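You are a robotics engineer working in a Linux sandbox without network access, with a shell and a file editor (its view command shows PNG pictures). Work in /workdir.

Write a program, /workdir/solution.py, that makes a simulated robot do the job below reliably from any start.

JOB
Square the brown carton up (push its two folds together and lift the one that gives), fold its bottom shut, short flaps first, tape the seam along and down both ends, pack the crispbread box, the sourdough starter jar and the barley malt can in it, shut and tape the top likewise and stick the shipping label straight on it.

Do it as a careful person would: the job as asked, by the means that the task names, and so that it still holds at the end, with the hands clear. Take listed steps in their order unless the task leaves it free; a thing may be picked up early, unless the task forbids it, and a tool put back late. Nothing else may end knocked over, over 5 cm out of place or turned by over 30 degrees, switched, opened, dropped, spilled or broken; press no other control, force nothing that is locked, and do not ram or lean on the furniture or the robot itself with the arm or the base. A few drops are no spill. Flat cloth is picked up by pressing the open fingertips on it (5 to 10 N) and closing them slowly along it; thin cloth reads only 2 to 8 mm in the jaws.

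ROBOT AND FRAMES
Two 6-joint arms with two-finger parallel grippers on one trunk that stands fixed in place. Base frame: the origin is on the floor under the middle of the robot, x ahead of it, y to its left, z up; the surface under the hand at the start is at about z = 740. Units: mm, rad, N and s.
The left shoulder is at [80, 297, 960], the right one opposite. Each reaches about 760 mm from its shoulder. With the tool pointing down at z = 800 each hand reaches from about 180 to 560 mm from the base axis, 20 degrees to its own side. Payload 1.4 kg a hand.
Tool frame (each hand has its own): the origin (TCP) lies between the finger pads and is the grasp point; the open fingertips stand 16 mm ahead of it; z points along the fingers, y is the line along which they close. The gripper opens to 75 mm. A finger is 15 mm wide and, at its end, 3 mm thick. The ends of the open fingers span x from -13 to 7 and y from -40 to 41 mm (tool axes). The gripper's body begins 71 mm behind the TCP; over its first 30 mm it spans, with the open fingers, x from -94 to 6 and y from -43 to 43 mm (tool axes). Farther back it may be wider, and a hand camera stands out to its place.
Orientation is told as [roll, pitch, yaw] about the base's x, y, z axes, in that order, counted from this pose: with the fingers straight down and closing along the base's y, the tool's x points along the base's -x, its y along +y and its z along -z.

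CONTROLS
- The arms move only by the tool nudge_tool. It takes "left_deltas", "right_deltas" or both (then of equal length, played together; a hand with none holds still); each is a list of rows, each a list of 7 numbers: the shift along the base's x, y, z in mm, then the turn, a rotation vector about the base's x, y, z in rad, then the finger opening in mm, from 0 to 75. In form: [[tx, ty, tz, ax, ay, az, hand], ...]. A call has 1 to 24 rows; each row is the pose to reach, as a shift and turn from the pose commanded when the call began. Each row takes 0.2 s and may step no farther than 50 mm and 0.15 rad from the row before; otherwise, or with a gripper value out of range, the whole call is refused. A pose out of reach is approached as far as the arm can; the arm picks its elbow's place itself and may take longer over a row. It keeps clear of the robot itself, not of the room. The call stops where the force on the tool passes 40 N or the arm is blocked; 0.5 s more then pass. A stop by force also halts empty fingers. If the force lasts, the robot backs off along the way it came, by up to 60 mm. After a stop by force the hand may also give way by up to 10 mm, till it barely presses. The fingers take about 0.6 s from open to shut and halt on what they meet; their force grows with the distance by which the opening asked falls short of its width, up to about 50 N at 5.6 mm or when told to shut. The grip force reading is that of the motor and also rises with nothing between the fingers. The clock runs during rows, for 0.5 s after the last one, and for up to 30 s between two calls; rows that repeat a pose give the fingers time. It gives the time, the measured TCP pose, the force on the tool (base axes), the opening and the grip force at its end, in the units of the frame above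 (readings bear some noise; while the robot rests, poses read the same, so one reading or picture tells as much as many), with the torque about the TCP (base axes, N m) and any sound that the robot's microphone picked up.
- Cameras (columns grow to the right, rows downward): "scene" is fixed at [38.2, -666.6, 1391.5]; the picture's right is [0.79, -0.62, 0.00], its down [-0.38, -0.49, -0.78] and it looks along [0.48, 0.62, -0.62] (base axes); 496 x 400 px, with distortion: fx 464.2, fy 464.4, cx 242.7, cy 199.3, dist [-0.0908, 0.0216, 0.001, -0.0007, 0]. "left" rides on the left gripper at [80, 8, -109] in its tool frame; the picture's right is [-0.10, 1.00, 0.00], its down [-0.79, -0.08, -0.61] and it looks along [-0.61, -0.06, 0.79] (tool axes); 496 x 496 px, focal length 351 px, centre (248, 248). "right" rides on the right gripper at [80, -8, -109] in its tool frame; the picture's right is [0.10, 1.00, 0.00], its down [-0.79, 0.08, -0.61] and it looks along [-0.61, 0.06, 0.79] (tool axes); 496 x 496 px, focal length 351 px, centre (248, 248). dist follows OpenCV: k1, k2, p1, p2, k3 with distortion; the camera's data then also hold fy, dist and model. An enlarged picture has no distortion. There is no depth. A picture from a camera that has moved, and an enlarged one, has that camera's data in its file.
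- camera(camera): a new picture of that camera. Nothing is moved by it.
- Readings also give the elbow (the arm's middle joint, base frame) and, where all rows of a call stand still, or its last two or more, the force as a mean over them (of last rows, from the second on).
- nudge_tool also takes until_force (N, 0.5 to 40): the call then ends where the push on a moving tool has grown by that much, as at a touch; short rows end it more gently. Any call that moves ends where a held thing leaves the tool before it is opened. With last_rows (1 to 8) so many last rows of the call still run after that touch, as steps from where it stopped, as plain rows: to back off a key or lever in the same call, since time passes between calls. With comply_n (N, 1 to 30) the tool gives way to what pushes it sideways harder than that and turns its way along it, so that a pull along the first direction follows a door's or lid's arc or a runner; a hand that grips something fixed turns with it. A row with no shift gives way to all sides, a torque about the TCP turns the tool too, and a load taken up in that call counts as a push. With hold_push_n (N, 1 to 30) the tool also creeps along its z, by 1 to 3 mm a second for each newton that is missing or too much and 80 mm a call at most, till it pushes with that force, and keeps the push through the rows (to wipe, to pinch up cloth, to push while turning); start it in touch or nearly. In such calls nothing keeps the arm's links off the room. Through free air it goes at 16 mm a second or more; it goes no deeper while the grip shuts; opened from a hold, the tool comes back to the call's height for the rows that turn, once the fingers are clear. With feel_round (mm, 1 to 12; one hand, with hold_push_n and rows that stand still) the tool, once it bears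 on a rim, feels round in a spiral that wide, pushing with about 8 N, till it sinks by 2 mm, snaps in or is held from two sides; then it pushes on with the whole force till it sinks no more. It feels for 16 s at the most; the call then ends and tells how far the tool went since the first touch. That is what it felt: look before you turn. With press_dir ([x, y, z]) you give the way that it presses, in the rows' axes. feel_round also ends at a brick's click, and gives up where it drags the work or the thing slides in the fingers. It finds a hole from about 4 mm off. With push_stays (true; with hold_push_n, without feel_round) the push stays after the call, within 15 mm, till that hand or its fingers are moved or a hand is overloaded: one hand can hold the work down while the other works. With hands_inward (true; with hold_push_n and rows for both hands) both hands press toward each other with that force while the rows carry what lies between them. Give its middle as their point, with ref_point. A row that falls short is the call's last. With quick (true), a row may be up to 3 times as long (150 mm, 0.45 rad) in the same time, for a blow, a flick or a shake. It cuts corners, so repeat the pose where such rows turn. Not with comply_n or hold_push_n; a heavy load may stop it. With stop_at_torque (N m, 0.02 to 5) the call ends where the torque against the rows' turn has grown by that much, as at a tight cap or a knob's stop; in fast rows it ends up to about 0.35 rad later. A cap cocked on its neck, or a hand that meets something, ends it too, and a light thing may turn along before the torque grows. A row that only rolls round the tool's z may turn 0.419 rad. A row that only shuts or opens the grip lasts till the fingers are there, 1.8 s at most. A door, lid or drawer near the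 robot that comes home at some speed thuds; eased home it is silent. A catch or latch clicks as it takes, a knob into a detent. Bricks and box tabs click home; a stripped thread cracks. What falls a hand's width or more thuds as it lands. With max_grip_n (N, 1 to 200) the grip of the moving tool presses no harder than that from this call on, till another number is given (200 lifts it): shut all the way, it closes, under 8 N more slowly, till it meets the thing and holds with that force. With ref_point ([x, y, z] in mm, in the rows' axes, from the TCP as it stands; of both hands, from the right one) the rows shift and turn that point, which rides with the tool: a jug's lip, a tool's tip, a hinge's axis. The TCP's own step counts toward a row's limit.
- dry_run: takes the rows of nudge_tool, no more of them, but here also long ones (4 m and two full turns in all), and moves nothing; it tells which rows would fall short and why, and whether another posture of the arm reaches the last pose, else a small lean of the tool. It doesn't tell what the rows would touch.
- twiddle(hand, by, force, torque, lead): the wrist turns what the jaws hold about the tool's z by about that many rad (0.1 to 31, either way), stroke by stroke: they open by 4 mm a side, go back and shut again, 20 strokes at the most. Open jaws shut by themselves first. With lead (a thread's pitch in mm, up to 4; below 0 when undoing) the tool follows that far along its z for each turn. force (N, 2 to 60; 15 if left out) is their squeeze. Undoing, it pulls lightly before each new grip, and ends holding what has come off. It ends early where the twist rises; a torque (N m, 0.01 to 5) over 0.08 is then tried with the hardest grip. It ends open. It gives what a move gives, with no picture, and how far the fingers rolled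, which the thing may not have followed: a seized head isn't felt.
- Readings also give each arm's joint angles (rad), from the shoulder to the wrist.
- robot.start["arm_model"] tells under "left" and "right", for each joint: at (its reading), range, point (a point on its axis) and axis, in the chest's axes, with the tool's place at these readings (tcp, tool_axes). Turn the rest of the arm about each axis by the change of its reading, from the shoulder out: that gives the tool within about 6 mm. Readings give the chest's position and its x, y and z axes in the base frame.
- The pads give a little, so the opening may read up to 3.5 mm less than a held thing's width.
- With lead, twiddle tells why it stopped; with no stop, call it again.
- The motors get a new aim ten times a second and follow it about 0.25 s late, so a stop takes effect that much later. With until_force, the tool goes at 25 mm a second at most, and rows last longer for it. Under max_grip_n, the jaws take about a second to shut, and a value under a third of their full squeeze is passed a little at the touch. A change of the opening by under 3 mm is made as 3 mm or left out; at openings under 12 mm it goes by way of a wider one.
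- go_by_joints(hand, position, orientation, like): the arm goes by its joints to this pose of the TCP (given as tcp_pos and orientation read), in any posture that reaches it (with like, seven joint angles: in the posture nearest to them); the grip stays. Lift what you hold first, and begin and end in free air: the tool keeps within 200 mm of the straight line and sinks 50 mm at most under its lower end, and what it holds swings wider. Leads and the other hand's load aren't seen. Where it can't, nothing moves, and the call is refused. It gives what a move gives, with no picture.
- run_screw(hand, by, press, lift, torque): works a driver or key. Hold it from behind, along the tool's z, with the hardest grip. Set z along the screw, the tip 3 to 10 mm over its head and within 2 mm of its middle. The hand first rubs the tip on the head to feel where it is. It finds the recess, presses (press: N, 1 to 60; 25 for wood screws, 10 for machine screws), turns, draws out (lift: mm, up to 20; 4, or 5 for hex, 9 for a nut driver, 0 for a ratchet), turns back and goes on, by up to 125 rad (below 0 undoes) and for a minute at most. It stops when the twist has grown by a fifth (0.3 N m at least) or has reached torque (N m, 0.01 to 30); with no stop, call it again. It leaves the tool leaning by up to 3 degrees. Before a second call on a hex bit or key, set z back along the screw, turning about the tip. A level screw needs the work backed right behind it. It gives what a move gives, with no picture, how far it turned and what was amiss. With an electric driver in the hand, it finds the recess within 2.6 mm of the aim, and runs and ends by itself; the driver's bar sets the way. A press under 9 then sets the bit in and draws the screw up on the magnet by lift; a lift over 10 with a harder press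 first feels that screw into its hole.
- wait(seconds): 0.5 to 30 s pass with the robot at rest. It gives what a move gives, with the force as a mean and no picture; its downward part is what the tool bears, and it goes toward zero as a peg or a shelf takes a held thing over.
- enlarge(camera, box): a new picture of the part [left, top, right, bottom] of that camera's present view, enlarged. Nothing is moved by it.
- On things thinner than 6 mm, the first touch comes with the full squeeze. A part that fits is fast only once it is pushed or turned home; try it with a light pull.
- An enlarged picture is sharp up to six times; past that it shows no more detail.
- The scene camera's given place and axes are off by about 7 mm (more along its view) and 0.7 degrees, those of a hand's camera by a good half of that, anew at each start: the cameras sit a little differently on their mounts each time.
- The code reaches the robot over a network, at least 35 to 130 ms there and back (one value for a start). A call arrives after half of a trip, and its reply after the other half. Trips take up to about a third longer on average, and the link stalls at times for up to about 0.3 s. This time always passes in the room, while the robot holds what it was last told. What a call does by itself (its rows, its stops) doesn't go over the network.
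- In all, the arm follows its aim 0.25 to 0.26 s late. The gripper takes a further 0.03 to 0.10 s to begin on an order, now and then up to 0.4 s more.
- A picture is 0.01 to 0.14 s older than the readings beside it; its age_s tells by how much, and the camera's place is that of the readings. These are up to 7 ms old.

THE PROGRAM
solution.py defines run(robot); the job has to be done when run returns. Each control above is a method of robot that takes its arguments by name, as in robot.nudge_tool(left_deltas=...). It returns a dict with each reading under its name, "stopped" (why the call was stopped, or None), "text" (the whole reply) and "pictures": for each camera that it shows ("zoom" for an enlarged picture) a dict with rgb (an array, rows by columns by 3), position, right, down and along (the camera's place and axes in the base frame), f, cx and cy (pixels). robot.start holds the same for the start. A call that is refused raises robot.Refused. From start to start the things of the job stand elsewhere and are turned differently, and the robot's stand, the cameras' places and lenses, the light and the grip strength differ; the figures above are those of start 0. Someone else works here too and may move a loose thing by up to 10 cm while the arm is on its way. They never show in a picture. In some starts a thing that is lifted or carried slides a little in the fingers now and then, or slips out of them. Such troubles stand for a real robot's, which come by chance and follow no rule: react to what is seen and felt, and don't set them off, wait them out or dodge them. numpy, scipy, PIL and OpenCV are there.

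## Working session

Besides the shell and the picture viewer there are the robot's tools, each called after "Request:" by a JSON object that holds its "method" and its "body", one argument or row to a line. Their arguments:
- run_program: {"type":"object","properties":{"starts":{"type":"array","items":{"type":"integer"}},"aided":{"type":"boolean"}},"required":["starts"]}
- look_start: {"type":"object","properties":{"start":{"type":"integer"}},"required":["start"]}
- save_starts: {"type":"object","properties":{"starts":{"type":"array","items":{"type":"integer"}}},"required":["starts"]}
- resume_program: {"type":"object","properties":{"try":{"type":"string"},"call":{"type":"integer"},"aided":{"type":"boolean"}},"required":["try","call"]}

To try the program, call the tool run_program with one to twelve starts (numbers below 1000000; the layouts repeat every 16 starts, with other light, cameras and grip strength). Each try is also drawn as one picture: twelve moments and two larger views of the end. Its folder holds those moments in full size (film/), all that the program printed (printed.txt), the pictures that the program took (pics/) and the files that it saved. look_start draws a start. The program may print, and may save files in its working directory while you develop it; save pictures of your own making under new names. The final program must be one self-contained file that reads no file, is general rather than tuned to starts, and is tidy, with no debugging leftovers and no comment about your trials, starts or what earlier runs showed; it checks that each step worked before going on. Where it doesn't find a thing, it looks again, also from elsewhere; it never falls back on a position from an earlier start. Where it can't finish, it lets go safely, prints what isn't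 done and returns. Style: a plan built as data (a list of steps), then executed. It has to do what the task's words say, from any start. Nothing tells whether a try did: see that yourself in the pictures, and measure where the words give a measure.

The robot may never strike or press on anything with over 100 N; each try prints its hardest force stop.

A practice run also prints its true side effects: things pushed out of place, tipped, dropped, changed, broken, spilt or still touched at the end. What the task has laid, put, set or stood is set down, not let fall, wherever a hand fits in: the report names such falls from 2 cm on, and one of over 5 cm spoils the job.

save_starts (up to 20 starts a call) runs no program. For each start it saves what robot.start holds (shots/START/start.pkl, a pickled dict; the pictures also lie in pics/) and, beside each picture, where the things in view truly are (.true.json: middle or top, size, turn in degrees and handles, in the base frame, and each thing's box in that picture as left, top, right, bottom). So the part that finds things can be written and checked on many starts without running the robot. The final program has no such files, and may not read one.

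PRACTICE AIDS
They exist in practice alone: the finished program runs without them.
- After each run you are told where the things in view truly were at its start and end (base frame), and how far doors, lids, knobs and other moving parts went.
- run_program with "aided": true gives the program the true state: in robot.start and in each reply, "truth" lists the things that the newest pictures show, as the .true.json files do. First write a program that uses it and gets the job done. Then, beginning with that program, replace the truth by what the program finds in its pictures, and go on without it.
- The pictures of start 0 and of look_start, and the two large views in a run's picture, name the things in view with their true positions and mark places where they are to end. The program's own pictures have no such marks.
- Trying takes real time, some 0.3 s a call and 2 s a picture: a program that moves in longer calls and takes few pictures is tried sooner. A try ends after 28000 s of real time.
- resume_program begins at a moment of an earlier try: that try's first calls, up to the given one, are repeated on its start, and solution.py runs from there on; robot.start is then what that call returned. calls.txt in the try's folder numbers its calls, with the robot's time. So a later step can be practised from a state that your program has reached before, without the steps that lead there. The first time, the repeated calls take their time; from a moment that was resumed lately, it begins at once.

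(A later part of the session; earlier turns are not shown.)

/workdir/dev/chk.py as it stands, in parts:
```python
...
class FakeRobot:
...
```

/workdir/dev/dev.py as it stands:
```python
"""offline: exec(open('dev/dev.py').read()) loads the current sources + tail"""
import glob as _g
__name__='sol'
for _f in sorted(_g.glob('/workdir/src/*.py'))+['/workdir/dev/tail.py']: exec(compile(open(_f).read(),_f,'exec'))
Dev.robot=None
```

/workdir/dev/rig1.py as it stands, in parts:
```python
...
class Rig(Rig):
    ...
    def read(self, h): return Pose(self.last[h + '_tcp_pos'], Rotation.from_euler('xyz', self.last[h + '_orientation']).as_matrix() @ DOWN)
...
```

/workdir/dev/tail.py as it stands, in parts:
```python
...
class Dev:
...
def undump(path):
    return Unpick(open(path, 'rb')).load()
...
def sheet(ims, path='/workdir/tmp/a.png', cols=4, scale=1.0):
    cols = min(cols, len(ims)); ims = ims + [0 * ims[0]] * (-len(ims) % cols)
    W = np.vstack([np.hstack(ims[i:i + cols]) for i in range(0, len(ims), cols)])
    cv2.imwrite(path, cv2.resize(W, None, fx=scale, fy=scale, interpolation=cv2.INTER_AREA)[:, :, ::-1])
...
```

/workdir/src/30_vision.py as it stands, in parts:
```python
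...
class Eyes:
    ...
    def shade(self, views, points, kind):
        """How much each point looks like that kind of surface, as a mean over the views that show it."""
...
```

```bash
cd /workdir; cat src/40_things.py; cat tmp/t1.py; cat dev/chk.py
```

```text
# ---------------------------------------------------------------- the things

class Thing:
    """A rigid thing on the table: coloured convex parts and the box that bounds it, in its own axes."""

    least_match = 0.45
    plane = np.eye(3)

    def __init__(self, name, shapes, low, high, period, balls=(), weight=0.0, handle=None, squeeze=20):
        self.name, self.shapes, self.low, self.high = name, shapes, vec(*low), vec(*high)
        self.period, self.round_one = period, period == 0
        self.balls, self.weight, self.squeeze, self.kind = np.array(balls, float), weight, squeeze, self
        self.grip_y, self.width = handle or (0.0, 2 * self.high[1])
        self.girth = 2 * float(np.sum(self.high[:2] - self.low[:2]))
        self.spread = vec(30, 30, 0.01 if self.round_one else 15)
        self.pose = Pose((0, 0, TABLE - self.low[2]))

    def moved(self, pose):
        twin = object.__new__(type(self))
        twin.__dict__.update(self.__dict__, pose=pose)
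        return twin

    def varied(self, values):
        return self.moved(self.pose.turned(self.plane[:, 2], values[2]).shifted(self.plane[:, :2] @ values[:2]))

    def toppled(self):
        """The thing fallen over about its y."""
        twin = self.moved(Pose(level(self.pose.p, TABLE + self.high[0]), turn(Y, 90)))
        twin.period, twin.spread = 360, vec(30, 30, 15)
        return twin

    @property
    def upright(self):
        return self.pose.R[2, 2] > 0.9

    def between(self, tool):
        """The thing, given in tool axes, as it may lie between the jaws of a tool with that pose."""
        twin = self.moved(tool * self.pose)
        twin.plane, twin.spread, twin.least_match = tool.R[:, [2, 0, 1]], vec(12, 12, 8), 0.25
        return twin

    def parts(self):
        return [(kind, self.pose(corners)) for kind, corners in self.shapes]

    def block(self):
        return block(self.pose, self.low, self.high)

    def blocks(self):
        return [self.block()]

    def footprint(self):
        """Points round the box that bounds it, just above the table."""
        pose, half = self.block()
        corners = pose(CORNERS * half)
        return np.array([level(a + share * (b - a), TABLE + 5) for a, b in itertools.combinations(corners, 2)
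                         for share in (0, 0.25, 0.5, 0.75, 1)])


JAR = Thing('sourdough starter jar', [('green', drum_corners((0, 0), 27, 24, 36))],
            (-27, -27, -36), (27, 27, 36), 0, [(0, 0, z, 29) for z in (-12, 14)], 1.5)
CAN = Thing('barley malt can', [('red', drum_corners((0, 0), 26, -33, 33)), ('blank', drum_corners((0, 0), 28, 33, 41))],
            (-26, -26, -35), (26, 26, 35), 0, [(0, 0, z, 28) for z in (-12, 14)], 1.5)
CRISPBREAD, FLAT_CRISPBREAD = (
    Thing('crispbread box', [('blue', box_corners(-half, half))], -half, half, 180,
          [(x, (half[1] - 24) * side, (half[2] - 21) * side, 28) for x in (-33, 0, 33) for side in (-1, 1)], 1.0)
    for half in (vec(55, 24, 33), vec(55, 33, 24)))
GOODS = (CRISPBREAD, JAR, CAN)

# The tape gun's axes: x toward its nose, y toward its blade, z up as it lies.
HANDLE_Y, ROLLER = -18.3, vec(140, -49, 0)
GUN = Thing('tape gun', [('red', box_corners((-153, HANDLE_Y - 10, -16), (-27, HANDLE_Y + 10, 16))),
                         ('orange', drum_corners((36, 10), 52.5, -24, 24)),
                         ('orange', prism_corners([(83, 33), (84, 34), (131, -57), (130, -58)], -24, 24)),
                         ('orange', drum_corners(ROLLER[:2], 12.5, -24, 24)),
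                         ('blank', prism_corners([(-41, 21), (-41, -33), (128, -52), (140, -28), (-10, 23)], -29, -25))],
            (-153, -62, -29), (153, 63, 29), 360,
            [(x, HANDLE_Y, 0, 19) for x in range(-137, -20, 28)] + [(36, 10, 0, 57), (95, -25, 0, 30), (132, -40, 0, 27)],
            4.4, (HANDLE_Y, 20.0), FULL_GRIP)

# How a thing may lie after it has slipped from the fingers.
RESTINGS = {GUN.name: [GUN], JAR.name: [JAR, JAR.toppled()], CAN.name: [CAN, CAN.toppled()],
            CRISPBREAD.name: [CRISPBREAD, FLAT_CRISPBREAD, CRISPBREAD.toppled()]}

# The feeder's x points from the label's free end to its far end; the label's middle is its origin.
FEEDER = Thing('label feeder', [('dark', box_corners((-22, -59, -75), (84, 59, -1))),
                                ('pale', box_corners((-26, -38, -0.1), (57, 38, 0))),
                                ('blank', box_corners((-60, -42, -3), (-22, 42, 1)))], (-57, -60, -75), (85, 60, 1), 360)

LONG, WIDE, CARD, FLAP = 220.0, 150.0, 3.5, 75.0
LONG_WALL, SHORT_WALL = 50.7, 47.0
BOTTOM, TOP = 0, 1
LONG_WALLS, SHORT_WALLS = [0, 2], [1, 3]
# Where flaps come to rest: when they have been folded down, and when they have been pressed right back.
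SPRUNG, CREASED = 52.0, 92.0


class Carton(Thing):
    """Axes: x along the long walls, y from the bottom to the top. Walls 0 and 2 are long, 1 and 3 short.

    `fold` is the angle between the walls, `flaps[end, wall]` how far each flap is folded in.
    """

    def __init__(self):
        self.name, self.girth, self.period, self.round_one = 'carton', 1100.0, 360, False
        self.pose, self.fold, self.flaps = Pose(), 2.0, np.zeros((2, 4))
        self.loose, self.spread = [], vec(30, 30, 10, 0.01)

    def posed(self, pose=None, fold=None):
        """The carton so placed, resting on the table."""
        twin = self.moved(self.pose if pose is None else pose)
        twin.fold, twin.flaps = self.fold if fold is None else fold, self.flaps.copy()
        twin.pose = twin.pose.shifted((TABLE - twin.pose(twin.slabs())[..., 2].min()) * Z)
        return twin

    def doubting(self, fold=0.01, flaps=(), by=15.0):
        """The carton with its fold and these flaps to be measured too."""
        twin = self.moved(self.pose)
        twin.loose, twin.spread = list(flaps), vec(30, 30, 10, fold, *[by] * len(flaps))
        return twin

    def varied(self, values):
        twin = self.posed(super().varied(values).pose, self.fold + values[3])
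        for flap, change in zip(self.loose, values[4:]):
            twin.flaps[flap] += change
        return twin

    def with_flaps(self, walls, angles):
        """The carton with these flaps of its upper end so folded."""
        twin = self.posed().doubting()
        twin.flaps[self.upper_end, walls] = angles
        return twin

    def sheared(self, fold):
        """The lying carton with that fold, its lower wall staying where it is."""
        return self.posed(self.pose.shifted(WIDE / 2 * (cos(fold) - cos(self.fold)) * self.pose.R[:, 0]), fold)

    def rivals(self):
        """The other states in which a step may have left the carton at this place."""
        if not self.standing:
            return [self.sheared(fold).doubting(fold=15) for fold in (2, 25, 55, 85)]
        loose = [(self.upper_end, wall) for wall in LONG_WALLS]
        return [self.with_flaps(LONG_WALLS, angles).doubting(3, loose, 8)
                for angles in (*itertools.product((0, SPRUNG), repeat=2), (90, 90))]

    def creases(self):
        slope = WIDE / 2 * vec(cos(self.fold), 0, sin(self.fold))
        return np.array([a * LONG / 2 * X + b * slope for a, b in ((-1, -1), (1, -1), (1, 1), (-1, 1))])

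    def slabs(self):
        """Corners of the four walls, each followed by its bottom flap and its top flap."""
        creases, slabs, shares = self.creases(), [], (CORNERS + 1) / 2
        for wall in range(4):
            start, span = creases[wall], creases[(wall + 1) % 4] - creases[wall]
            along, half = unit(span), SHORT_WALL if wall % 2 else LONG_WALL
            out = vec(along[2], 0, -along[0])
            slabs.append(start - half * Y + shares @ [span, 2 * half * Y, CARD * out])
            for end, up in ((BOTTOM, -Y), (TOP, Y)):
                c, s = cos(self.flaps[end, wall]), sin(self.flaps[end, wall])
                face = c * out + s * up
                slabs.append(start + 3 * along + half * up + CARD / 2 * (out - face)
                             + shares @ [span - 6 * along, FLAP * (c * up - s * out), CARD * face])
        return np.array(slabs)

    def hinge(self, end, wall):
        """The middle of a flap's hinge; x points into the carton and z along the open flap."""
        start, finish = self.creases()[[wall, (wall + 1) % 4]]
        along, up = unit(finish - start), Y if end == TOP else -Y
        inward = vec(-along[2], 0, along[0])
        return self.pose * Pose((start + finish - CARD * inward) / 2 + (SHORT_WALL if wall % 2 else LONG_WALL) * up,
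                                np.column_stack([inward, np.cross(up, inward), up]))

    def facing(self, direction, walls=range(4)):
        """The wall whose outside looks most nearly that way."""
        return min(walls, key=lambda wall: self.hinge(TOP, wall).R[:, 0] @ direction)

    @property
    def upper_end(self):
        return TOP if self.pose.R[2, 1] > 0 else BOTTOM

    @property
    def standing(self):
        return abs(self.pose.R[2, 1]) > 0.9

    @property
    def upper_flaps(self):
        return self.flaps[self.upper_end]

    def lid(self):
        """The middle of the shut upper end; x points along the seam toward the robot."""
        return lying(*(self.pose.p + (LONG_WALL + CARD / 2) * Z), 180 + wrap(self.pose.yaw, 180))

    def floor(self):
        """The middle of the floor inside; x points along the long walls away from the robot."""
        return lying(*level(self.pose.p, TABLE + 2 * CARD + 1), wrap(self.pose.yaw, 180))

    def parts(self):
        return [('card', corners) for corners in self.pose(self.slabs())]

    def block(self):
        corners = self.slabs().reshape(-1, 3)
        return block(self.pose, corners.min(0), corners.max(0))

    def blocks(self):
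        """One block for each wall and flap."""
        parts = []
        for corners in self.pose(self.slabs()):
            sides = corners[[4, 2, 1]] - corners[0]
            sizes = np.linalg.norm(sides, axis=1)
            parts.append((Pose(corners.mean(0), sides.T / sizes), sizes / 2))
        return parts
exec(open('/workdir/dev/chk.py').read())
Dev.robot = FakeRobot(); Dev.mock = True
ims = []
for f, P in (('090_start29/find025', (489,364,-29)), ('090_start26/find025', (620,385,1))):
    b, thing, views = undump(f'/workdir/runs/{f}_feeder.pkl')
    true = FEEDER.moved(lying(P[0], P[1], 815, P[2]))
    taken = [o.block() for n, o in b.things.items() if n != thing.name] + [block(Pose(), (0, -900, 0), ((b.edge or 300) + 10, 900, 1000))]
    print(f, 'edge', b.edge, [f1(g.pose.p) for g in b.eyes.patches(thing, views, taken)])
    r = b.eyes.fit(true, views, learn=False); print('  from truth', r and (f1(r.pose.p), r.pose.yaw, r.match))
    for g in b.eyes.patches(thing, views, taken):
        g = b.eyes.search(g, views[:7], min(100.0, thing.girth / 7), np.arange(0, 360, 8), 9); g.least_match = 0; r = b.eyes.fit(g, views, (20, 14, 10, 7, 5, 3, 2), learn=False)
        print('   ', f1(g.pose.p), round(g.pose.yaw), r and (f1(r.pose.p), round(r.pose.yaw), round(r.match, 2)))
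    ims += draw(true, [views[i] for i in (0, 2, 4, 5)], b.arms.errors)
sheet(ims, scale=0.7)
"""offline helpers: fake bench and stage checks"""
exec(open('/workdir/dev/dev.py').read())
class FakeRobot:
    start = pickle.load(open('/workdir/shots/4/start.pkl', 'rb'))
def fake(edge=300):
    b = Bench(FakeRobot()); b.edge = edge; b.ends = (-450, 450); b.site = vec(450, 0, TABLE); return b
def upside(psi, x=450, y=0, flaps=None):
    c = Carton().posed(Pose((x, y, 866), turn(Z, psi) @ np.column_stack([X, -Z, Y])), 90)
    if flaps is not None: c.flaps[BOTTOM] = flaps
    return c
def upright(psi, x=450, y=0, flaps=None):
    c = Carton(); c.flaps[BOTTOM] = 90
    if flaps is not None: c.flaps[TOP] = flaps
    return c.posed(Pose((x, y, 794), turn(Z, psi) @ np.column_stack([X, Z, -Y])), 90)
def parts(b, hand, way, carton=None, other=None):
    q, room = joints_for(hand, way.pose); gap = way.gap if way.gap is not None else b.arms.gap[hand]
    on = b.arms.on_tool(hand, gap); m, r = arm_balls(hand, q, on); n = len(on)
    keep = np.ones(len(r), bool); keep[[0, 1, 6, 7]] = False
    c = min(off_block(m[keep], r[keep], *k) for k in carton.blocks()) if carton else 99
    room_b = min(off_block(m, r, *k) for k in b.blocks(['carton']))
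    body = min(min(off_block(m[:n], r[:n], *k) for k in BODY), off_balls(m[:n], r[:n], m[n:n + 7], r[n:n + 7]))
    arm = 99 if other is None else off_balls(m, r, *arm_balls(OTHER[hand], joints_for(OTHER[hand], other.pose)[0], b.arms.on_tool(OTHER[hand], other.gap or 0)))
    return room, c, room_b, body, arm, q
def check(b, stages, cartons=None):
    last = {}
    for i, s in enumerate(stages):
        last.update(s); c = cartons[i] if isinstance(cartons, list) else cartons; out = []
        for h, w in s.items():
            p = parts(b, h, w, c, last.get(OTHER[h])); out.append('%s %s room %.2f box %.0f env %.0f body %.0f arm %.0f' % (h[0], w.pose(TIP).round().astype(int), *p[:5]))
        print(i, ' | '.join(out))
def scores(b, hand, poses, carton, gap=0, blocks=None):
    """vectorised: room, box, env, body for many poses"""
    qr = [joints_for(hand, p) for p in poses]; q = np.array([a for a, _ in qr]); room = np.array([r for _, r in qr])
    on = b.arms.on_tool(hand, gap); m, r = arm_balls(hand, q, on); n = len(on)
    keep = np.ones(len(r), bool); keep[[0, 6]] = False
    box = np.min([off_block(m[:, keep], r[keep], *k) for k in carton.blocks()], 0) if carton else 99 + 0 * room
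    env = np.min([off_block(m, r, *k) for k in b.blocks(['carton'])], 0)
    body = np.minimum(np.min([off_block(m[:, :n], r[:n], *k) for k in BODY], 0), off_balls(m[:, :n], r[:n], m[:, n:n + 7], r[n:n + 7]))
    return np.column_stack([room, box, env, body])
def best_axes(b, hand, stations, grid, gap=0, local=TIP, top=5, wb=3.0):
    """stations: (point, rotation applied to R0, carton)"""
    Rs = [down(*g) for g in grid]; S = None
    for point, Q, c in stations:
        s = scores(b, hand, [placed(point, Q @ R, local) for R in Rs], c, gap); S = s if S is None else np.minimum(S, s)
    val = np.min([S[:, 0] * 100, S[:, 1] * wb + 10, S[:, 2], S[:, 3] - 10], 0)
    return [(round(val[i]), tuple(grid[i]), S[i].round(2).tolist()) for i in np.argsort(-val)[:top]]
def state(run, k):
    Dev.robot = FakeRobot()
    b, Dev.n, Dev.truth = undump(glob.glob(f'/workdir/runs/{run}*/step{k}.pkl')[0]); refresh(b); return b
def cmd_sep(b, stages):
    """separation of the arms at the commanded poses"""
    last = {}; out = []
    for s in stages:
        last.update(s)
        if len(last) < 2: continue
        B = []
        for h in HANDS:
            w = last[h]; q = b.arms.command_for(h, b.arms.joints(h, w.pose)[0], w, np.zeros(6)); B += list(arm_balls(h, q, b.arms.on_tool(h, w.gap or 0)))
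        out.append(int(off_balls(*B)))
    return out
def still(stage): return {h: Way(w.pose, w.gap) for h, w in stage.items()}
def both_sep(b, stages): return list(map(min, zip(cmd_sep(b, stages), cmd_sep(b, [still(s) for s in stages]))))
import json
from PIL import Image
def views_at(run, k, n=3, back=0):
    """the bench at the start of step k and the last n pictures before it (arms must not have moved since)"""
    b = state(run, k); d = glob.glob(f'/workdir/runs/{run}*')[0]
    calls = [int(l.split()[0]) for l in open(d + '/calls.txt') if l.split()[-1] in ('camera', 'enlarge')]
    fs = [p for p in sorted(glob.glob(d + '/pics/*.png'), key=lambda p: int(os.path.basename(p).split('_')[0])) if not os.path.basename(p).startswith('000')]
    got = [f for c, f in zip(calls[::-1], fs[::-1]) if c <= Dev.n][:n][::-1]; out = []
    for f in got:
        j = json.load(open(f[:-4] + '.json')); j['rgb'] = np.array(Image.open(f).convert('RGB')); cam = f[:-4].split('_')[-1]
        out.append(View(b.arms, 'scene' if cam == 'zoom' else cam, j, b.eyes.whites))
    Dev.arms = b.arms; Dev.sheets = False
    return b, out
```

```bash
cd /workdir; cat src/70_carton.py; cat src/90_plan.py
```

```text
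# ---------------------------------------------------------------- squaring the carton up

HALF_OPEN = 15.0


def leaning(hand, point, yaw, side, lean=8):
    """Tool axes that lean forward as far as it takes to reach a point with the fingertips."""
    while lean < 45 and joints_for(hand, placed(point, down(yaw, lean, side)))[1] < 0.25:
        lean += 4
    return down(yaw, lean, side)


def lies_ready(carton, site):
    return abs(wrap(carton.pose.yaw + 90)) < 7 and norm((carton.pose.p - site)[:2]) < 18


def flat_shift(carton, site):
    """Stages in which two fingertips take the flat carton by opposite edges toward the site, and its track."""
    askew = wrap(carton.pose.yaw + 90)
    if abs(askew) <= 45:
        across, angle = -185 * X, -askew
    else:
        across = max((125.6 * Y, -125.6 * Y, 185 * X, -185 * X), key=lambda v: (carton.pose.R @ unit(v))[1])
        slant = wrap(bearing(carton.pose.R @ across) - 90)
        angle = float(np.clip(math.copysign(36, askew) - askew, -54 - slant, 54 - slant))
    toward_robot = np.cross(Z, unit(across)) * np.clip(carton.pose.p[0] - 440, 0, 38)
    there = Pose(level(site, carton.pose.p[2]), carton.pose.R)
    poses = [carton.pose, carton.pose.toward(there, 0.5), there] + [there.turned(Z, angle * k / 4) for k in range(1, 5)]

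    def stage(pose, out, height, force, pace):
        ways = {}
        for hand, s in SIDE.items():
            inward = -s * pose.R @ unit(across)
            point = level(pose(s * across + toward_robot) - (2.5 + out) * inward, TABLE + 2 + height)
            R = leaning(hand, point, 0.6 * wrap(bearing(pose.R @ across) - 90), -12 * s)
            ways[hand] = Way(placed(point, R), 0, force * inward, pace=pace)
        return ways

    return [stage(poses[0], 14, 50, 0, 30), stage(poses[0], 14, 12, 0, 15), stage(poses[0], 12, 0, 0, 5),
            *[stage(pose, 0, 0, 5, 5 if pose is poses[0] else 9) for pose in poses],
            stage(poses[-1], 10, 2, 0, 5), stage(poses[-1], 16, 60, 0, 15)], [carton.moved(pose) for pose in poses]


def approach(bench, plan, name='carton', leeway=35.0):
    """Brings the hands to the first stage of a plan made for a thing, and makes sure that it is still there."""
    for _ in range(4):
        thing = bench.things[name]
        stages = plan(thing)
        if any(Router(bench.arms, []).clearance(hand, joints_for(hand, way.pose)[0], gap=way.gap) < -8
               for stage in stages for hand, way in stage.items()):
            raise Trouble(f'the {name} is too near the robot')
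        bench.go(stages[0])
        shift, angle = bench.look(thing, [hand for hand in bench.free if hand in stages[0]]).pose.gap_to(thing.pose)
        if shift + 100 * angle > leeway:
            break
        if shift + 100 * angle < 12:
            return plan(bench.things[name])
    raise Trouble(f'the {name} does not stay put')


def lay_ready(bench):
    """Slides the flat carton to the site, with a fold toward each hand."""
    for _ in range(6):
        if bench.inspect().fold > HALF_OPEN or lies_ready(bench.carton, bench.flat_site):
            return
        stages = approach(bench, lambda carton: flat_shift(carton, bench.flat_site)[0])
        bench.arms.run(*stages[:2])
        bench.arms.settle(*HANDS)
        bench.arms.run(*stages[2:])
        bench.put(flat_shift(bench.carton, bench.flat_site)[1][-1])
    raise Trouble('the flat carton does not come round')


HOOK_GAP = 40.0
LOWER_TIP, UPPER_TIP = TIP - HOOK_GAP / 2 * Y, TIP + HOOK_GAP / 2 * Y


def squaring(carton, height=9.5):
    """Stages: the left fingertips stop one fold, the right ones push the other at that height, lift it and bend it over."""
    along, middle = heading(carton.pose.yaw), level(carton.sheared(0).pose.p, TABLE)
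    axes = {'left': down(carton.pose.yaw + 90, 8, -30), 'right': down(carton.pose.yaw + 90, 8, 30)}

    def stop(out, above, force=0.0, pace=5):
        push = force * along - (1.5 * Z if force else 0)
        return Way(placed(middle - (186 + out) * along + above * Z, axes['left']), 0, push, pace=pace)

    def prise(out, above, force=0.0, pace=4, rest=0):
        point = middle + (185 + out) * along + (height + above) * Z
        return Way(placed(point, axes['right'], LOWER_TIP), HOOK_GAP, -force * along, LOWER_TIP, pace, rest)

    def bend(fold, push=0.0, seat=0.0, above=0.0, pace=6, rest=0):
        wall = cos(fold) * along + sin(fold) * Z
        point = middle + 38 * along + WIDE * wall + (CARD + 2 + above) * Z
        return Way(placed(point, axes['right'], LOWER_TIP), HOOK_GAP, -push * along - seat * wall, LOWER_TIP, pace, rest)

    stages = [{'left': stop(10, 50), 'right': prise(16, 40)}, {'left': stop(8, 14, pace=15), 'right': prise(14, 10, pace=15)},
              {'left': stop(7, 7), 'right': prise(10, 0, rest=1)}, {'left': stop(2, 2), 'right': prise(3, 0)},
              {'left': stop(0, 2, 6), 'right': prise(0, 0, 6, rest=2)},
              {'left': stop(0, 2, 22), 'right': prise(0, 0, 22, rest=1)},
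              {'left': stop(0, 2, 22), 'right': prise(-4, 25, 22, 3)},
              {'left': stop(0, 2, 18), 'right': prise(-11, 48, 18, 4, rest=1)}]
    if carton.fold > HALF_OPEN:
        stages = [{'left': stop(10, 50), 'right': bend(carton.fold, above=45)},
                  {'left': stop(7, 7), 'right': bend(carton.fold, above=10)}, {'left': stop(2, 2), 'right': bend(carton.fold)}]
    stages += [{'left': stop(0, 2, push + seat * cos(fold)), 'right': bend(fold, push, seat)} for fold, push, seat in
               ((35, 6, 7), (48, 5, 6), (60, 4.5, 6), (75, 4, 6), (90, 4, 6), (102, 4, 7)) if fold > carton.fold]
    stages += [{'left': stop(25, 20, pace=10)}, {'left': stop(70, 90, pace=30)}, {'left': stop(90, 170, pace=30)}]
    stages += [{'right': bend(fold, 5.5, 7, rest=3 * (fold > 145))} for fold in (114, 126, 137, 147)]
    stages += [{'right': bend(fold, 0.5, 3, pace=5)} for fold in (136, 125, 113, 102, 92)]
    stages += [{'right': bend(91, above=above, pace=pace)} for above, pace in ((10, 4), (50, 20))]
    return stages


def prise_open(bench):
    """Pushes the folds together till the right one comes up, and gives the stages that follow."""
    arms, height = bench.arms, 9.5

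    def span():
        return norm(arms.tip('left') - arms.pose('right')(LOWER_TIP))

    for _ in range(5):
        stages = approach(bench, lambda carton: squaring(carton, height))
        arms.run(*stages[1:3])
        arms.settle('right')
        arms.run(*stages[3:5])
        if span() < 362:
            height -= 2
        else:
            arms.run(stages[5])
            pushed = span()
            arms.run(*stages[6:8])
            if span() < pushed - 2:
                return stages[8:]
            height += 1.5
        arms.run(*stages[4:2:-1], stages[1])
    raise Trouble('the carton does not open')


def is_square(carton):
    return abs(carton.fold - 90) < 15


def square_up(bench):
    if bench.carton.standing:
        return
    if not is_square(bench.carton):
        bench.arms.run(*(approach(bench, squaring)[1:] if bench.carton.fold > HALF_OPEN else prise_open(bench)))
        bench.inspect(bench.carton.sheared(88).doubting(fold=15))
    if not is_square(bench.carton):
        raise Trouble('the carton is not square')


# ---------------------------------------------------------------- turning it over and round

SEAM = 32.0


def squeezing(half, point, line, lean, squeeze=0.0, weight=0.0, out=0.0, pace=12, rest=0):
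    """The stage that has closed fingertips on two walls, `half` to either side of a point on the bearing `line`."""
    return {hand: Way(placed(point + s * (half + out) * heading(line), down(line - 90, lean, -35 * s)), 0,
                      -s * squeeze * heading(line) - weight * Z, TIP, pace, rest) for hand, s in SIDE.items()}


def leftward(direction):
    """The bearing of a line, taken toward the robot's left."""
    return 90 + wrap(bearing(direction) - 90, 180)


def hold_on(carton):
    """The bearing of the line on which two fingertips take the carton, and half its width there."""
    axis, width = (X, LONG) if abs(carton.pose.R[2, 2]) > 0.7 else (Z, WIDE)
    return leftward(carton.pose.R @ axis), width / 2 + CARD


def tumbling(carton, goal):
    """Stages that tip the carton over away from the robot till it stands, and the carton after each quarter turn.

    Closed fingertips press two walls near the end that is to come up, and the carton swings between them.
    """
    (across, half), quarters = hold_on(carton), 1 + carton.standing
    stage, depth = functools.partial(squeezing, half), (LONG + WIDE) / 2 + 2 * CARD - half
    turned = [carton.posed(Pose(goal, carton.pose.turned(heading(across), 90 * k).turned(Z, 90 - across).R))
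              for k in range(quarters, 0, -1)]
    offset = math.copysign(38 if depth < half else 45, turned[0].pose.R[2, 1]) * Y
    start, end = carton.pose(offset), turned[0].pose(offset)
    pivot = level(end - depth * X, TABLE)
    high = TABLE + norm(end - pivot) + 22

    def arc(tilt):
        return pivot + turn(Y, -tilt) @ (end - pivot)

    stages = [stage(start + 15 * Z, across, 42, out=32), stage(start, across, 42, out=12), stage(start, across, 42, 5, pace=4)]
    if carton.standing:
        stages += [stage(level(start, high), across, 42, 5), stage(level(arc(25), high), 90, 42, 5)]
    else:
        stages += [stage(start + 50 * Z, across, 30, 5.5), stage(level(start, high + 6), across, 8, 5.5, pace=8, rest=8)]
    stages += [stage(level(arc(25), high), 90, -6, squeeze, pace=8) for squeeze in (5, 3.5)]
    stages += [stage(arc(tilt) + tilt / 4 * Z, 90, -6, 4.5, 1.5 * (tilt == 0), pace=6) for tilt in (25, 16, 8, 0)]
    return stages + [stage(end, 90, -6, out=8, pace=4), stage(end + 5 * Z, 90, -6, out=35)], turned


def tumble(bench, end_up):
    """Tips the carton over in the air and sets it down with that end up."""
    def is_over():
        return bench.carton.standing and bench.carton.upper_end == end_up

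    if not is_over():
        bring_round(bench)
        goal = level(vec(max(455.0, bench.edge + (100 if hold_on(bench.carton)[1] > 100 else 135)), 0), TABLE)
        stages = approach(bench, lambda carton: tumbling(carton, goal)[0])
        landed, *bench.landings = *tumbling(bench.carton, goal)[1], bench.carton
        bench.arms.run(*stages[1:])
        bench.inspect(landed.doubting(fold=5))
    if not is_over():
        raise Trouble('the carton has not gone over')
    bench.landings = []


def sliding(carton, goal, lean):
    """Stages in which closed fingertips take the carton by two walls and slide it to the goal pose."""
    def stage(pose, squeeze=0.0, out=0.0, above=0.0, pace=9):
        line, half = hold_on(carton.moved(pose))
        return squeezing(half, pose.p + (15 * carton.standing + above) * Z, line, lean, squeeze, 0, out, pace)

    return [stage(carton.pose, out=32, above=15), stage(carton.pose, out=12), stage(carton.pose, 6, pace=4),
            *[stage(carton.pose.toward(goal, share), 6) for share in (0.25, 0.5, 0.75, 1)],
            stage(goal, out=8, pace=4), stage(goal, out=35, above=5)]


def swivelling(carton, goal, hand, wall, shift, yaw, lean):
    """Stages in which a hand takes a standing long flap by its edge and slides the carton to the goal pose."""
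    hinge = carton.hinge(carton.upper_end, wall)
    grip = Pose(hinge((0, shift, FLAP - 12)), down(bearing(hinge.R[:, 1]) + yaw, lean))
    poses = [carton.pose.toward(goal, share) * carton.pose.inv() * grip for share in (0.25, 0.5, 0.75, 1)]
    ways = [Way(backed_off(grip), 50), Way(grip, 50, pace=12, rest=1), Way(grip, 0, rest=5)]
    ways += [Way(pose.shifted(2 * Z), 0, pace=12) for pose in poses]
    return [{hand: way} for way in ways + [Way(poses[-1], 0, rest=1), Way(poses[-1], 50, rest=4), Way(backed_off(poses[-1]), 50)]]


def site_for(bench, seam):
    """The carton's pose at the site; lying, it has an end toward the robot."""
    carton, seam = bench.carton, seam * bench.carton.standing
    R = turn(Z, wrap(seam + 90 - hold_on(carton)[0], 180)) @ carton.pose.R
    return Pose(level(bench.site + 40 * cos(seam) * Y, carton.pose.p[2]), R)


def at_site(bench, seam=SEAM):
    goal, exact = site_for(bench, seam), bench.carton.standing and seam == SEAM
    shift = (bench.carton.pose.p - goal.p) * (1, 1 if bench.carton.standing else 0.25, 0)
    return norm(shift) < (25 if exact else 35) and bench.carton.pose.gap_to(goal)[1] < (0.11 if exact else 0.22)


def bring_round(bench, seam=SEAM):
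    """Brings the carton to the site, with its long walls on the bearing `seam`, unless it is there."""
    for _ in range(4):
        if at_site(bench, seam):
            return
        carton, goal = bench.carton, site_for(bench, seam)
        can_pinch = carton.standing and carton.upper_flaps[LONG_WALLS].max() < 20
        if can_pinch and max(abs(hold_on(carton)[0] - 90), seam) > 50:
            hand, *hold = max(itertools.product(HANDS, LONG_WALLS, (-70, -35, 0, 35, 70), (0, 180), (15, 28, 42)), key=lambda choice: min(
                40.0, bench.ease(swivelling(carton, goal, *choice), ['carton'])) - 0.03 * abs(choice[2]))
            bench.go({OTHER[hand]: HOME[OTHER[hand]]})
            stages = approach(bench, lambda seen: swivelling(seen, goal, hand, *hold))
        else:
            lean = max((30, 20, 42, 10), key=lambda slant: min(25.0, bench.ease(sliding(carton, goal, slant), ['carton'])))
            stages = approach(bench, lambda seen: sliding(seen, goal, lean))
        bench.arms.run(*stages[1:])
        bench.inspect(bench.carton.moved(goal).doubting(fold=5))
    raise Trouble('the carton does not come round')


# ---------------------------------------------------------------- the plan

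# A step that fails is tried again, beginning `back` steps before it.
Step = collections.namedtuple('Step', 'name action arguments back', defaults=({}, 0))
TRIES = 4


def taping(end):
    return [Step(f'fetch the tape gun for the {end}', fetch_gun),
            Step(f'tape the {end}', tape, back=1),
            Step(f'put the tape gun back after the {end}', put_gun_back),
            Step(f'check the tape on the {end}', check_tape, back=3)]


def clear_hands(bench):
    bench.go(HOME)


PLAN = [
    Step('find the things', survey),
    Step('clear a place for the carton', clear_place),
    Step('lay the carton ready', lay_ready),
    Step('square the carton up', square_up, back=1),
    Step('stand the carton bottom up', tumble, dict(end_up=BOTTOM), back=1),
    Step('fold the short bottom flaps', fold_short_flaps),
    Step('fold the long bottom flaps', fold_long_flaps),
    *taping('bottom'),
    Step('stand the carton upright', tumble, dict(end_up=TOP)),
    Step('pack the jar', pack, dict(good=JAR, hand='right', lean=42, entry=(69, 5, 0), place=(72, 15), cornered=True)),
    Step('pack the can', pack, dict(good=CAN, hand='right', lean=37, entry=(69, -24, 0), place=(56, -20))),
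    Step('pack the crispbread', pack, dict(good=CRISPBREAD, hand='left', lean=16, shift=-33, entry=(-18, 0, -90), place=(-4, 0))),
    Step('fold the top flaps', fold_top_flaps),
    *taping('top'),
    Step('take the label', take_label),
    Step('lay the label on the carton', lay_label),
    Step('press the label down', press_label),
    Step('clear the hands', clear_hands),
]


def recover(bench):
    """After a mishap: frees the hands, and finds out where the carton is and what has slipped from the fingers."""
    arms = bench.arms
    for hand, thing in list(bench.held.items()):
        if thing.weight and not bench.grips(hand, thing):
            bench.release(hand)
            bench.lost[thing.name] = arms.tip(hand)
    arms.ease_off()
    for hand, thing in list(bench.held.items()):
        if thing.name in [good.name for good in GOODS]:
            carry_to(bench, hand, bench.homes[thing.name])
    if bench.ends is not None:
        bench.inspect()
    for name, place in list(bench.lost.items()):
        if name != GUN.name and is_in_carton(bench, RESTINGS[name][0], place):
            bench.packed.add(name)
        elif not bench.retrieve(name):
            raise Trouble(f'the {name} is not to be seen')
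        del bench.lost[name]


def carry_out(bench, plan, mishaps):
    """Works through the plan, and gives the steps that are not done."""
    number, failures, upset = 0, collections.Counter(), False
    while number < len(plan):
        step = plan[number]
        try:
            if upset:
                recover(bench)
            upset = False
            step.action(bench, **step.arguments)
            number += 1
        except mishaps as mishap:
            print(f'Could not {step.name}: {mishap}.')
            failures[number] += 1
            if failures[number] == TRIES:
                break
            number, upset = number - step.back * (not upset), True
    return plan[number:]


def run(robot):
    bench, mishaps = Bench(robot), (Trouble, robot.Refused, ValueError)
    left = carry_out(bench, PLAN, mishaps)
    if left:
        can_tidy = GUN.name in bench.homes and LABEL.name not in [thing.name for thing in bench.held.values()]
        for action in (recover, *[put_gun_back] * can_tidy, clear_hands):
            with contextlib.suppress(*mishaps):
                action(bench)
        print('Not done:', '; '.join(step.name for step in left))
    else:
        print('The carton is packed, taped and labelled.')
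```

```bash
cd /workdir; ls runs/*/find*_feeder.pkl | wc -l; ls runs/*/find*_feeder.pkl | tail -30; rm -f tmp/a.png; time python3 tmp/t1.py; cat tmp/p.py
```

```text
9
runs/088_start5/find025_feeder.pkl
runs/090_start26/find025_feeder.pkl
runs/090_start28/find554_feeder.pkl
runs/090_start28/find579_feeder.pkl
runs/090_start28/find604_feeder.pkl
runs/090_start29/find025_feeder.pkl
runs/090_start29/find054_feeder.pkl
runs/090_start29/find083_feeder.pkl
runs/090_start29/find112_feeder.pkl
090_start29/find025 edge 210.0 ['[610.0 -500.0 815.0]', '[850.0 -400.0 815.0]', '[520.0 -510.0 815.0]']
  from truth ('[488.1 364.0 815.0]', -28.737614962967875, np.float64(0.8070652173913043))
    [679.1 -493.9 815.0] 0 ('[683.4 -511.7 815.0]', 0, np.float64(0.21))
    [829.1 -456.9 815.0] -112 None
    [445.1 -584.9 815.0] -128 None
090_start26/find025 edge 355.0 ['[630.0 350.0 815.0]', '[450.0 -620.0 815.0]', '[490.0 -530.0 815.0]']
  from truth ('[616.8 386.0 815.0]', 0.9259420403795445, np.float64(0.6036866359447005))
    [636.1 401.1 815.0] -80 ('[633.8 407.6 815.0]', -72, np.float64(0.39))
    [375.1 -694.9 815.0] -136 None
    [415.1 -604.9 815.0] -96 None
import re
def sub(f, a, b, n=1):
    p='/workdir/'+f; s=open(p).read(); assert s.count(a)>=1, (f, a); assert n!=1 or s.count(a)==1, (f,a,s.count(a)); open(p,'w').write(s.replace(a,b))
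real	0m10.315s
user	0m11.724s
sys	0m0.224s
```

```bash
cd /workdir; cat dev/tail.py; cat dev/dev.py; cat dev/brief; cat dev/exp.py
```

```text
# ================================================================ DEV ONLY
import pickle, sys, time, glob, os, traceback
np.set_printoptions(precision=1, suppress=True, linewidth=170)
sys.modules.setdefault(__name__, sys.modules.get(__name__) or type(sys)(__name__))
class Dev:
    n = 0; truth = {}; seen = set(); log = []; t0 = time.time(); arms = None
def f1(v): return '[' + ' '.join('%.1f' % x for x in np.ravel(v)) + ']'
def note(r):
    Dev.seen = set()
    for t in r.get('truth') or []:
        k = t['name'].replace('brown carton ', ''); Dev.truth[k] = t; Dev.seen.add(k)
_call = Arms.call
def call(self, control, **kw):
    Dev.arms = self
    r = _call(self, control, **kw); Dev.n += 1; note(r)
    for l in r['text'].split('\n'):
        if control not in ('camera', 'enlarge') and l.strip() and not l.startswith(('clock', 'left_', 'right_', 'chest', 'right joints allow', 'left joints allow', 'truth', 'stops so')): print(f'  [{Dev.n}] >>', l[:170])
    return r
Arms.call = call
_rows = Arms.rows_for
def rows_for(self, steps):
    for h in HANDS:
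        rooms = [joints_for(h, s[h].pose) for s in steps if h in s]
        if rooms and min(r for _, r in rooms) < 0.0: q, r = min(rooms, key=lambda a: a[1]); print(f'  !! {h} room {r:.2f} q', ' '.join('%.2f' % x for x in q))
    return _rows(self, steps)
Arms.rows_for = rows_for
class Pick(pickle.Pickler):
    def reducer_override(self, o):
        return NotImplemented
    def persistent_id(self, o):
        if isinstance(o, type) and o.__name__ in globals() and globals()[o.__name__] is o and o.__module__ == __name__: return o.__name__
        if Dev.arms is not None and o is Dev.arms.robot: return 'ROBOT'
class Unpick(pickle.Unpickler):
    def persistent_load(self, k): return Dev.robot if k == 'ROBOT' else globals()[k]
def dump(o, path):
    with open(path, 'wb') as f: Pick(f).dump(o)
def undump(path):
    return Unpick(open(path, 'rb')).load()
def view_state(self):
    d = dict(self.__dict__); d['maps'] = {}; d['rgb'] = np.round(self.rgb - 4).clip(0, 255).astype(np.uint8); return d
def view_set(self, d):
    self.__dict__.update(d); self.rgb = self.rgb.astype(np.float32) + 4
View.__getstate__ = view_state; View.__setstate__ = view_set
def show(tag='', hands=HANDS):
    a = Dev.arms
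    for h in hands:
        m = a.pose(h); g = a.aim(h)
        print(f"[{Dev.n}] {tag} {h[0]} tip={f1(m(TIP))} e={f1(m.p - g.p)} eR={f1(np.degrees(rotvec(m.R @ g.R.T)))} F={f1(a.force(h))} gap={a.opening(h)}")
def true_carton():
    t = Dev.truth; k = [k for k in ('back wall', 'left wall', 'right wall') if k in Dev.seen]
    if not k: return None
    ey = -unit(t[k[0]]['axis']); ex = None
    for f, sg in (('back bottom flap', 1), ('front bottom flap', -1), ('back top flap', -1), ('front top flap', 1)):
        if f in Dev.seen: ex = sg * unit(t[f]['axis'])
    if ex is None: return None
    ex = unit(ex - ey * (ex @ ey)); R = np.column_stack([ex, ey, np.cross(ex, ey)])
    a = t[k[0]]['now'] if k[0] != 'back wall' else 180 - t[k[0]]['now']
    off = {'back wall': vec(75 * cos(a), 0, 75 * sin(a) + 1.75), 'left wall': vec(-110 - 1.75 * sin(a), 0, 1.75 * cos(a)), 'right wall': vec(110 + 1.75 * sin(a), 0, -1.75 * cos(a))}[k[0]]
    return Pose(vec(*t[k[0]]['centre']) - R @ off, R), a
def box(tag=''):
    t = Dev.truth; T = true_carton()
    s = ' '.join(f"{''.join(w[0] for w in k.split())}={t[k]['now']:.0f}{'' if k in Dev.seen else '?'}" for k in sorted(t) if 'now' in t[k] and 'flap' in k and abs(t[k]['now']) > 3)
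    print(f"[{Dev.n}] {tag} true", (f"{f1(T[0].p)} ex{(T[0].R[:,0]*100).round().astype(int)} ey{(T[0].R[:,1]*100).round().astype(int)} yaw {T[0].yaw:.1f} fold {T[1]:.0f}" if T else '-'), s)
def true_of(name):
    for k, t in Dev.truth.items():
        if name in k and 'goal' not in k and 'centre' in t: return f"{t['centre']} y{t.get('yaw')} t{t.get('tilt')}{'' if k in Dev.seen else '(old)'}"
def draw(thing, views, errors):
    out = []
    for v in views:
        im = np.ascontiguousarray((v.rgb - 4).clip(0, 255).astype(np.uint8)); e = v.eye(errors)
        for th in (thing if isinstance(thing, list) else [thing]):
            o = Outline(v, e, th.parts(), 4.0)
            for p in o.uv:
                if 0 <= p[0] < im.shape[1] and 0 <= p[1] < im.shape[0]: cv2.circle(im, (int(p[0]), int(p[1])), 1, (0, 255, 0), -1)
        s = 496 / max(im.shape[:2]); im = cv2.resize(im, None, fx=s, fy=s); c = np.zeros((496, 496, 3), np.uint8); c[:im.shape[0], :im.shape[1]] = im[:496, :496]; out.append(c)
    return out
def sheet(ims, path='/workdir/tmp/a.png', cols=4, scale=1.0):
    cols = min(cols, len(ims)); ims = ims + [0 * ims[0]] * (-len(ims) % cols)
    W = np.vstack([np.hstack(ims[i:i + cols]) for i in range(0, len(ims), cols)])
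    cv2.imwrite(path, cv2.resize(W, None, fx=scale, fy=scale, interpolation=cv2.INTER_AREA)[:, :, ::-1])
def begin(robot):
    sys.stdout = open('log.txt', 'w', buffering=1); Dev.robot = robot; Dev.t0 = time.time(); note(robot.start)
Dev.split = False; Dev.sheets = True; Dev.mock = False
def truth_line(th):
    if th.name == 'carton':
        T = true_carton(); s = f"carton {f1(th.pose.p)} yaw {th.pose.yaw:.1f} fold {th.fold:.0f} flaps {th.flaps.round().astype(int).tolist()}"
        if T: s += f" | err {f1(th.pose.p - T[0].p)} {np.degrees(th.pose.gap_to(T[0])[1]):.1f}deg fold {T[1]:.0f} " + ' '.join(f"{''.join(w[0] for w in k.split()[:2])}={t['now']:.0f}{'' if k in Dev.seen else '?'}" for k, t in sorted(Dev.truth.items()) if 'now' in t and 'flap' in k and abs(t['now']) > 3)
        return s
    k = {'tape gun': 'red tape gun', 'label feeder': 'shipping label'}.get(th.name, th.name); t = Dev.truth.get(k)
    return f"{th.name} {f1(th.pose.p)} yaw {th.pose.yaw:.1f}" + (f" | err {f1(th.pose.p - t['centre'])} yaw {t.get('yaw')} tilt {t.get('tilt')}{'' if k in Dev.seen else ' (old)'}" if t else '')
_measure = Bench.measure
def measure(self, thing, views, *a, **k):
    r = _measure(self, thing, views, *a, **k)
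    print(f'[{Dev.n}] see', (truth_line(r) + f' m={r.match:.2f} moved {r.pose.gap_to(thing.pose)[0]:.0f}') if r else f'{thing.name} NOT FOUND; expected ' + truth_line(thing))
    if thing.name == 'carton' and self.packed and Dev.truth and self.carton.upper_flaps.max() < 20 and not Dev.mock: goods(self)
    if Dev.sheets: sheet(draw(r or thing, views, self.arms.errors), f'see{Dev.n:03d}.jpg', scale=0.8)
    for h, th in self.held.items():
        if th.name in Dev.seen: print('   held', truth_line(th.moved(self.arms.pose(h) * th.pose)), 'my tilt %.0f' % np.degrees(np.arccos((self.arms.pose(h) * th.pose).R[2, 2])))
    return r
Bench.measure = measure
_find = Bench.find
def find(self, thing, views):
    r = _find(self, thing, views)
    if not Dev.mock and (r is None or r.match < 0.6):
        print(f'[{Dev.n}] find', thing.name, r and 'm=%.2f' % r.match); self.arms.reply = {a: b for a, b in self.arms.reply.items() if a != 'pictures'}
        dump((self, thing, views), f'find{Dev.n:03d}_{thing.name.split()[-1]}.pkl')
    return r
Bench.find = find
_lih = Bench.look_in_hand
def look_in_hand(self, hand, cameras):
    before = self.held[hand].pose; fit = self.eyes.fit; got = []
    def spy(thing, views, *a, **k): r = fit(thing, views, *a, **k); got.append((r, thing, views)); return r
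    self.eyes.fit = spy
    try: r = _lih(self, hand, cameras)
    finally: del self.eyes.fit
    w = r.moved(self.arms.pose(hand) * r.pose); ms = [round(g[0].match, 2) if g[0] else 0 for g in got]; got = got[int(np.argmax(ms))]; print('   fits', ms)
    print(f'[{Dev.n}] in {hand}', truth_line(w), 'my tilt %.1f' % np.degrees(np.arccos(w.pose.R[2, 2])), 'grip at', f1(r.pose.inv().p), 'change', f1(r.pose.p - before.p), f1(np.degrees(rotvec(r.pose.R @ before.R.T))), 'm=%.2f doubt %s' % (got[0].match, f1(got[0].doubt)) if got[0] else 'NOT FOUND', 'gap', self.arms.opening(hand))
    if Dev.sheets: sheet(draw(w, got[2], self.arms.errors), f'see{Dev.n:03d}.jpg', scale=0.8)
    return r
Bench.look_in_hand = look_in_hand
_run = Arms.run
def run_stages(self, *stages, **k):
    contact = any(norm(w.force) > 0 for s in stages for w in s.values())
    if Dev.split and contact and len(stages) > 1:
        for s in stages: _run(self, s, **k); show('', list(s)); box(true_of('tape gun') if 'left' in s and self.load['left'].weight > 4 else '')
    else:
        try: _run(self, *stages, **k)
        finally:
            if not Dev.mock and (contact or Dev.split or len(stages) < 4): show('', [h for h in HANDS if any(h in s for s in stages)])
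Arms.run = run_stages
def refresh(bench):
    for proto in (GUN, FEEDER, *GOODS):
        for th in [*bench.things.values(), *bench.held.values()]:
            if th.name == proto.name and np.allclose(th.high, proto.high) and th.period == proto.period: th.__dict__.update(proto.__dict__, pose=th.pose)
    if not hasattr(bench, 'landings'): bench.landings = []
    bench.eyes.things = bench.things; bench.lost = {}
    if not hasattr(bench.arms, 'most_grip'): bench.arms.most_grip = dict.fromkeys(HANDS, 200)
    if not hasattr(bench, 'homes'):
        bench.homes = {GUN.name: bench.gun_home}; bench.lost = set(); bench.packed = set(bench.packed); bench.sights = []; bench.landing = None
def dev_plan(robot, resume=None, stop=99, plan=None, first=None):
    """resume=(run, pickle name); first = plan index to begin at"""
    begin(robot); plan = list(plan or PLAN); first = first or 0
    if resume:
        bench, Dev.n, Dev.truth = undump(glob.glob(f'/workdir/runs/{resume[0]}*/step{resume[1]}.pkl')[0]); Dev.arms = bench.arms
        refresh(bench)
        if not first and plan == list(PLAN): first = int(str(resume[1]).split('_')[0])
    else: bench = Bench(robot); Dev.arms = bench.arms
    began, times = [], collections.Counter()
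    def mark(k, name):
        bench.arms.reply = {a: b for a, b in bench.arms.reply.items() if a != 'pictures'}
        sights, bench.sights = bench.sights, []
        dump((bench, Dev.n, Dev.truth), f'step{k}{"_%d" % times[k] if times[k] else ""}.pkl'); times[k] += 1; bench.sights = sights
        print(f"== step {k} after call {Dev.n} clock {bench.arms.reply['clock']} real {time.time() - Dev.t0:.0f}", name)
    def wrapped(k, step):
        def action(b, **kw):
            if k < first and not began: return
            began.append(k); mark(k, step.name)
            try: step.action(b, **kw)
            except Exception as e:
                print('TROUBLE', k, repr(e)[:150], ' < '.join(f'{f.name}:{f.lineno}' for f in traceback.extract_tb(e.__traceback__)[:0:-1])); box(); raise
            if step.action is survey:
                print('edge', bench.edge, 'ends', f1(bench.ends))
                for th in bench.things.values(): print('  ', truth_line(th), 'm=%.2f' % th.match)
        return step._replace(action=action)
    try: left = carry_out(bench, [wrapped(k, s) for k, s in enumerate(plan[:stop])], (Trouble, robot.Refused, ValueError))
    except Exception: print('Error', traceback.format_exc()[-900:]); left = ['crash']
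    mark(min(stop, len(plan)) if not left else 99, 'END' + (' FAILED' if left else ''))
    return bench
_recover = recover
def recover(bench):
    print(f'== recover after call {Dev.n}'); _recover(bench); print('   recovered; held', {h: t.name for h, t in bench.held.items()}, 'packed', bench.packed)
_check_tape = check_tape
def tape_log(bench):
    carton = bench.carton
    strip = [(along, 1) for along in range(-100, 101, 20)] + [(LONG / 2 + CARD, -drop) for drop in (15, 25, 35)]
    for name, acr in (('on', (-12, -6, 6, 12)), ('off', (-55, -48, 48, 55))):
        spots = carton.lid()(np.array([[(along, across, height) for across in acr] for along, height in strip]))
        for v in bench.sights: print('   tape', name, v.camera, (100 * np.nan_to_num(bench.eyes.shade([v], spots, 'orange')).mean(1)).astype(int))
def check_tape(bench):
    try: _check_tape(bench)
    except Trouble as e:
        print('TROUBLE (ignored)', e)
    tape_log(bench)
PLAN = [s._replace(action=check_tape) if s.action is _check_tape else s for s in PLAN]
def goods(b):
    T = true_carton(); F = b.carton.moved(T[0]).floor() if T else b.carton.floor()
    for g in GOODS:
        t = Dev.truth.get(g.name)
        if t and g.name in b.packed: print('    goods', g.name, f1(F.inv()(vec(*t['centre']))), true_of(g.name))
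def tell(b):
    sheet(sum([draw(b.carton, [b.eyes.hand_view(h)], b.arms.errors) for h in HANDS], []) + draw(b.carton, [b.eyes.scene_view(b.carton.pose.p, 400)], b.arms.errors), f'see{Dev.n:03d}.jpg', scale=0.8)
    goods(b); box()
TELL = Step('tell', tell); SPLIT = Step('split', lambda b: setattr(Dev, 'split', True)); UNSPLIT = Step('unsplit', lambda b: setattr(Dev, 'split', False))
def go_on(robot, run, k, steps): return dev_plan(robot, resume=(run, k), plan=[TELL] * 50 + list(steps), first=50)
def snap(b, cam, point, width, name):
    """an enlarged picture round a point"""
    a = b.arms
    if cam == 'scene': v = b.eyes.scene_view(point, width)
    else:
        v = b.eyes.hand_view(cam)
        if width:
            uv, d = v.pixels(v.eye(a.errors), point); s = min(496, v.focal * width / float(d)); c = np.clip(uv - s / 2, 0, 496 - s)
            v = View(a, cam, a.call('enlarge', camera=cam, box=[int(k) for k in (*c, *(c + s))])['pictures']['zoom'], b.eyes.whites)
    cv2.imwrite(f'snap{Dev.n:03d}_{name}.png', (v.rgb - 4).clip(0, 255).astype(np.uint8)[:, :, ::-1]); return v
def lab(tag=''):
    t = Dev.truth['shipping label']; print(f'[{Dev.n}] {tag} label', {k: v for k, v in t.items() if k not in ('name', 'box')}, 'shipping label' in Dev.seen, 'feeder', true_of('label feeder'), Dev.arms.heard); Dev.arms.heard = ''
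"""offline: exec(open('dev/dev.py').read()) loads the current sources + tail"""
import glob as _g
__name__='sol'
for _f in sorted(_g.glob('/workdir/src/*.py'))+['/workdir/dev/tail.py']: exec(compile(open(_f).read(),_f,'exec'))
Dev.robot=None
#!/bin/bash
# brief RUN: troubles, folds and goods of each start
for d in /workdir/runs/$1*; do echo "#### $(basename $d)"; grep -E "^(TROUBLE|Error|   recovered)|NOT FOUND| find |END|!!|stopped in|out of reach" $d/log.txt | cut -c1-${W:-200} | uniq | head -${N:-30}
awk '/== step (4|5) /{print "   before step " $3 ": " last} /see carton/{for(i=1;i<=NF;i++) if($i=="fold"){last="fold " $(i+1); break}}' $d/log.txt | tr '\n' ' '; echo; grep "goods" $d/log.txt | tail -3 | cut -c1-100; grep "see shipping label" $d/log.txt | tail -1 | cut -c1-140; done
def run(robot):
    dev_plan(robot)
```

```bash
cd /workdir; cat > tmp/t2.py <<'E'
exec(open('/workdir/dev/chk.py').read())
Dev.robot = FakeRobot(); Dev.mock = True
ims = []
for f, P in (('090_start29/find025', (489,364,-29)), ('090_start26/find025', (620,385,1)), ('088_start5/find025', None)):
    b, thing, views = undump(f'/workdir/runs/{f}_feeder.pkl')
    for z in (777, 812):
      grid = np.array([[(x, y, z) for y in range(-620, 621, 10)] for x in range(220, 860, 10)], float)
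      total, count = 0, 0
      for v in views:
        s = b.eyes.shade([v], grid, 'dark'); total = total + np.nan_to_num(s); count = count + np.isfinite(s)
      for m in (total/np.maximum(count,1), total/(count+1.5)):
        im = cv2.resize((255*m[::-1,::-1]).clip(0,255).astype(np.uint8), None, fx=3, fy=3, interpolation=cv2.INTER_NEAREST)
        ims.append(np.dstack([im]*3))
sheet(ims, cols=4)
E
rm -f tmp/a.png; python3 tmp/t2.py
```

```text
(no output)
```

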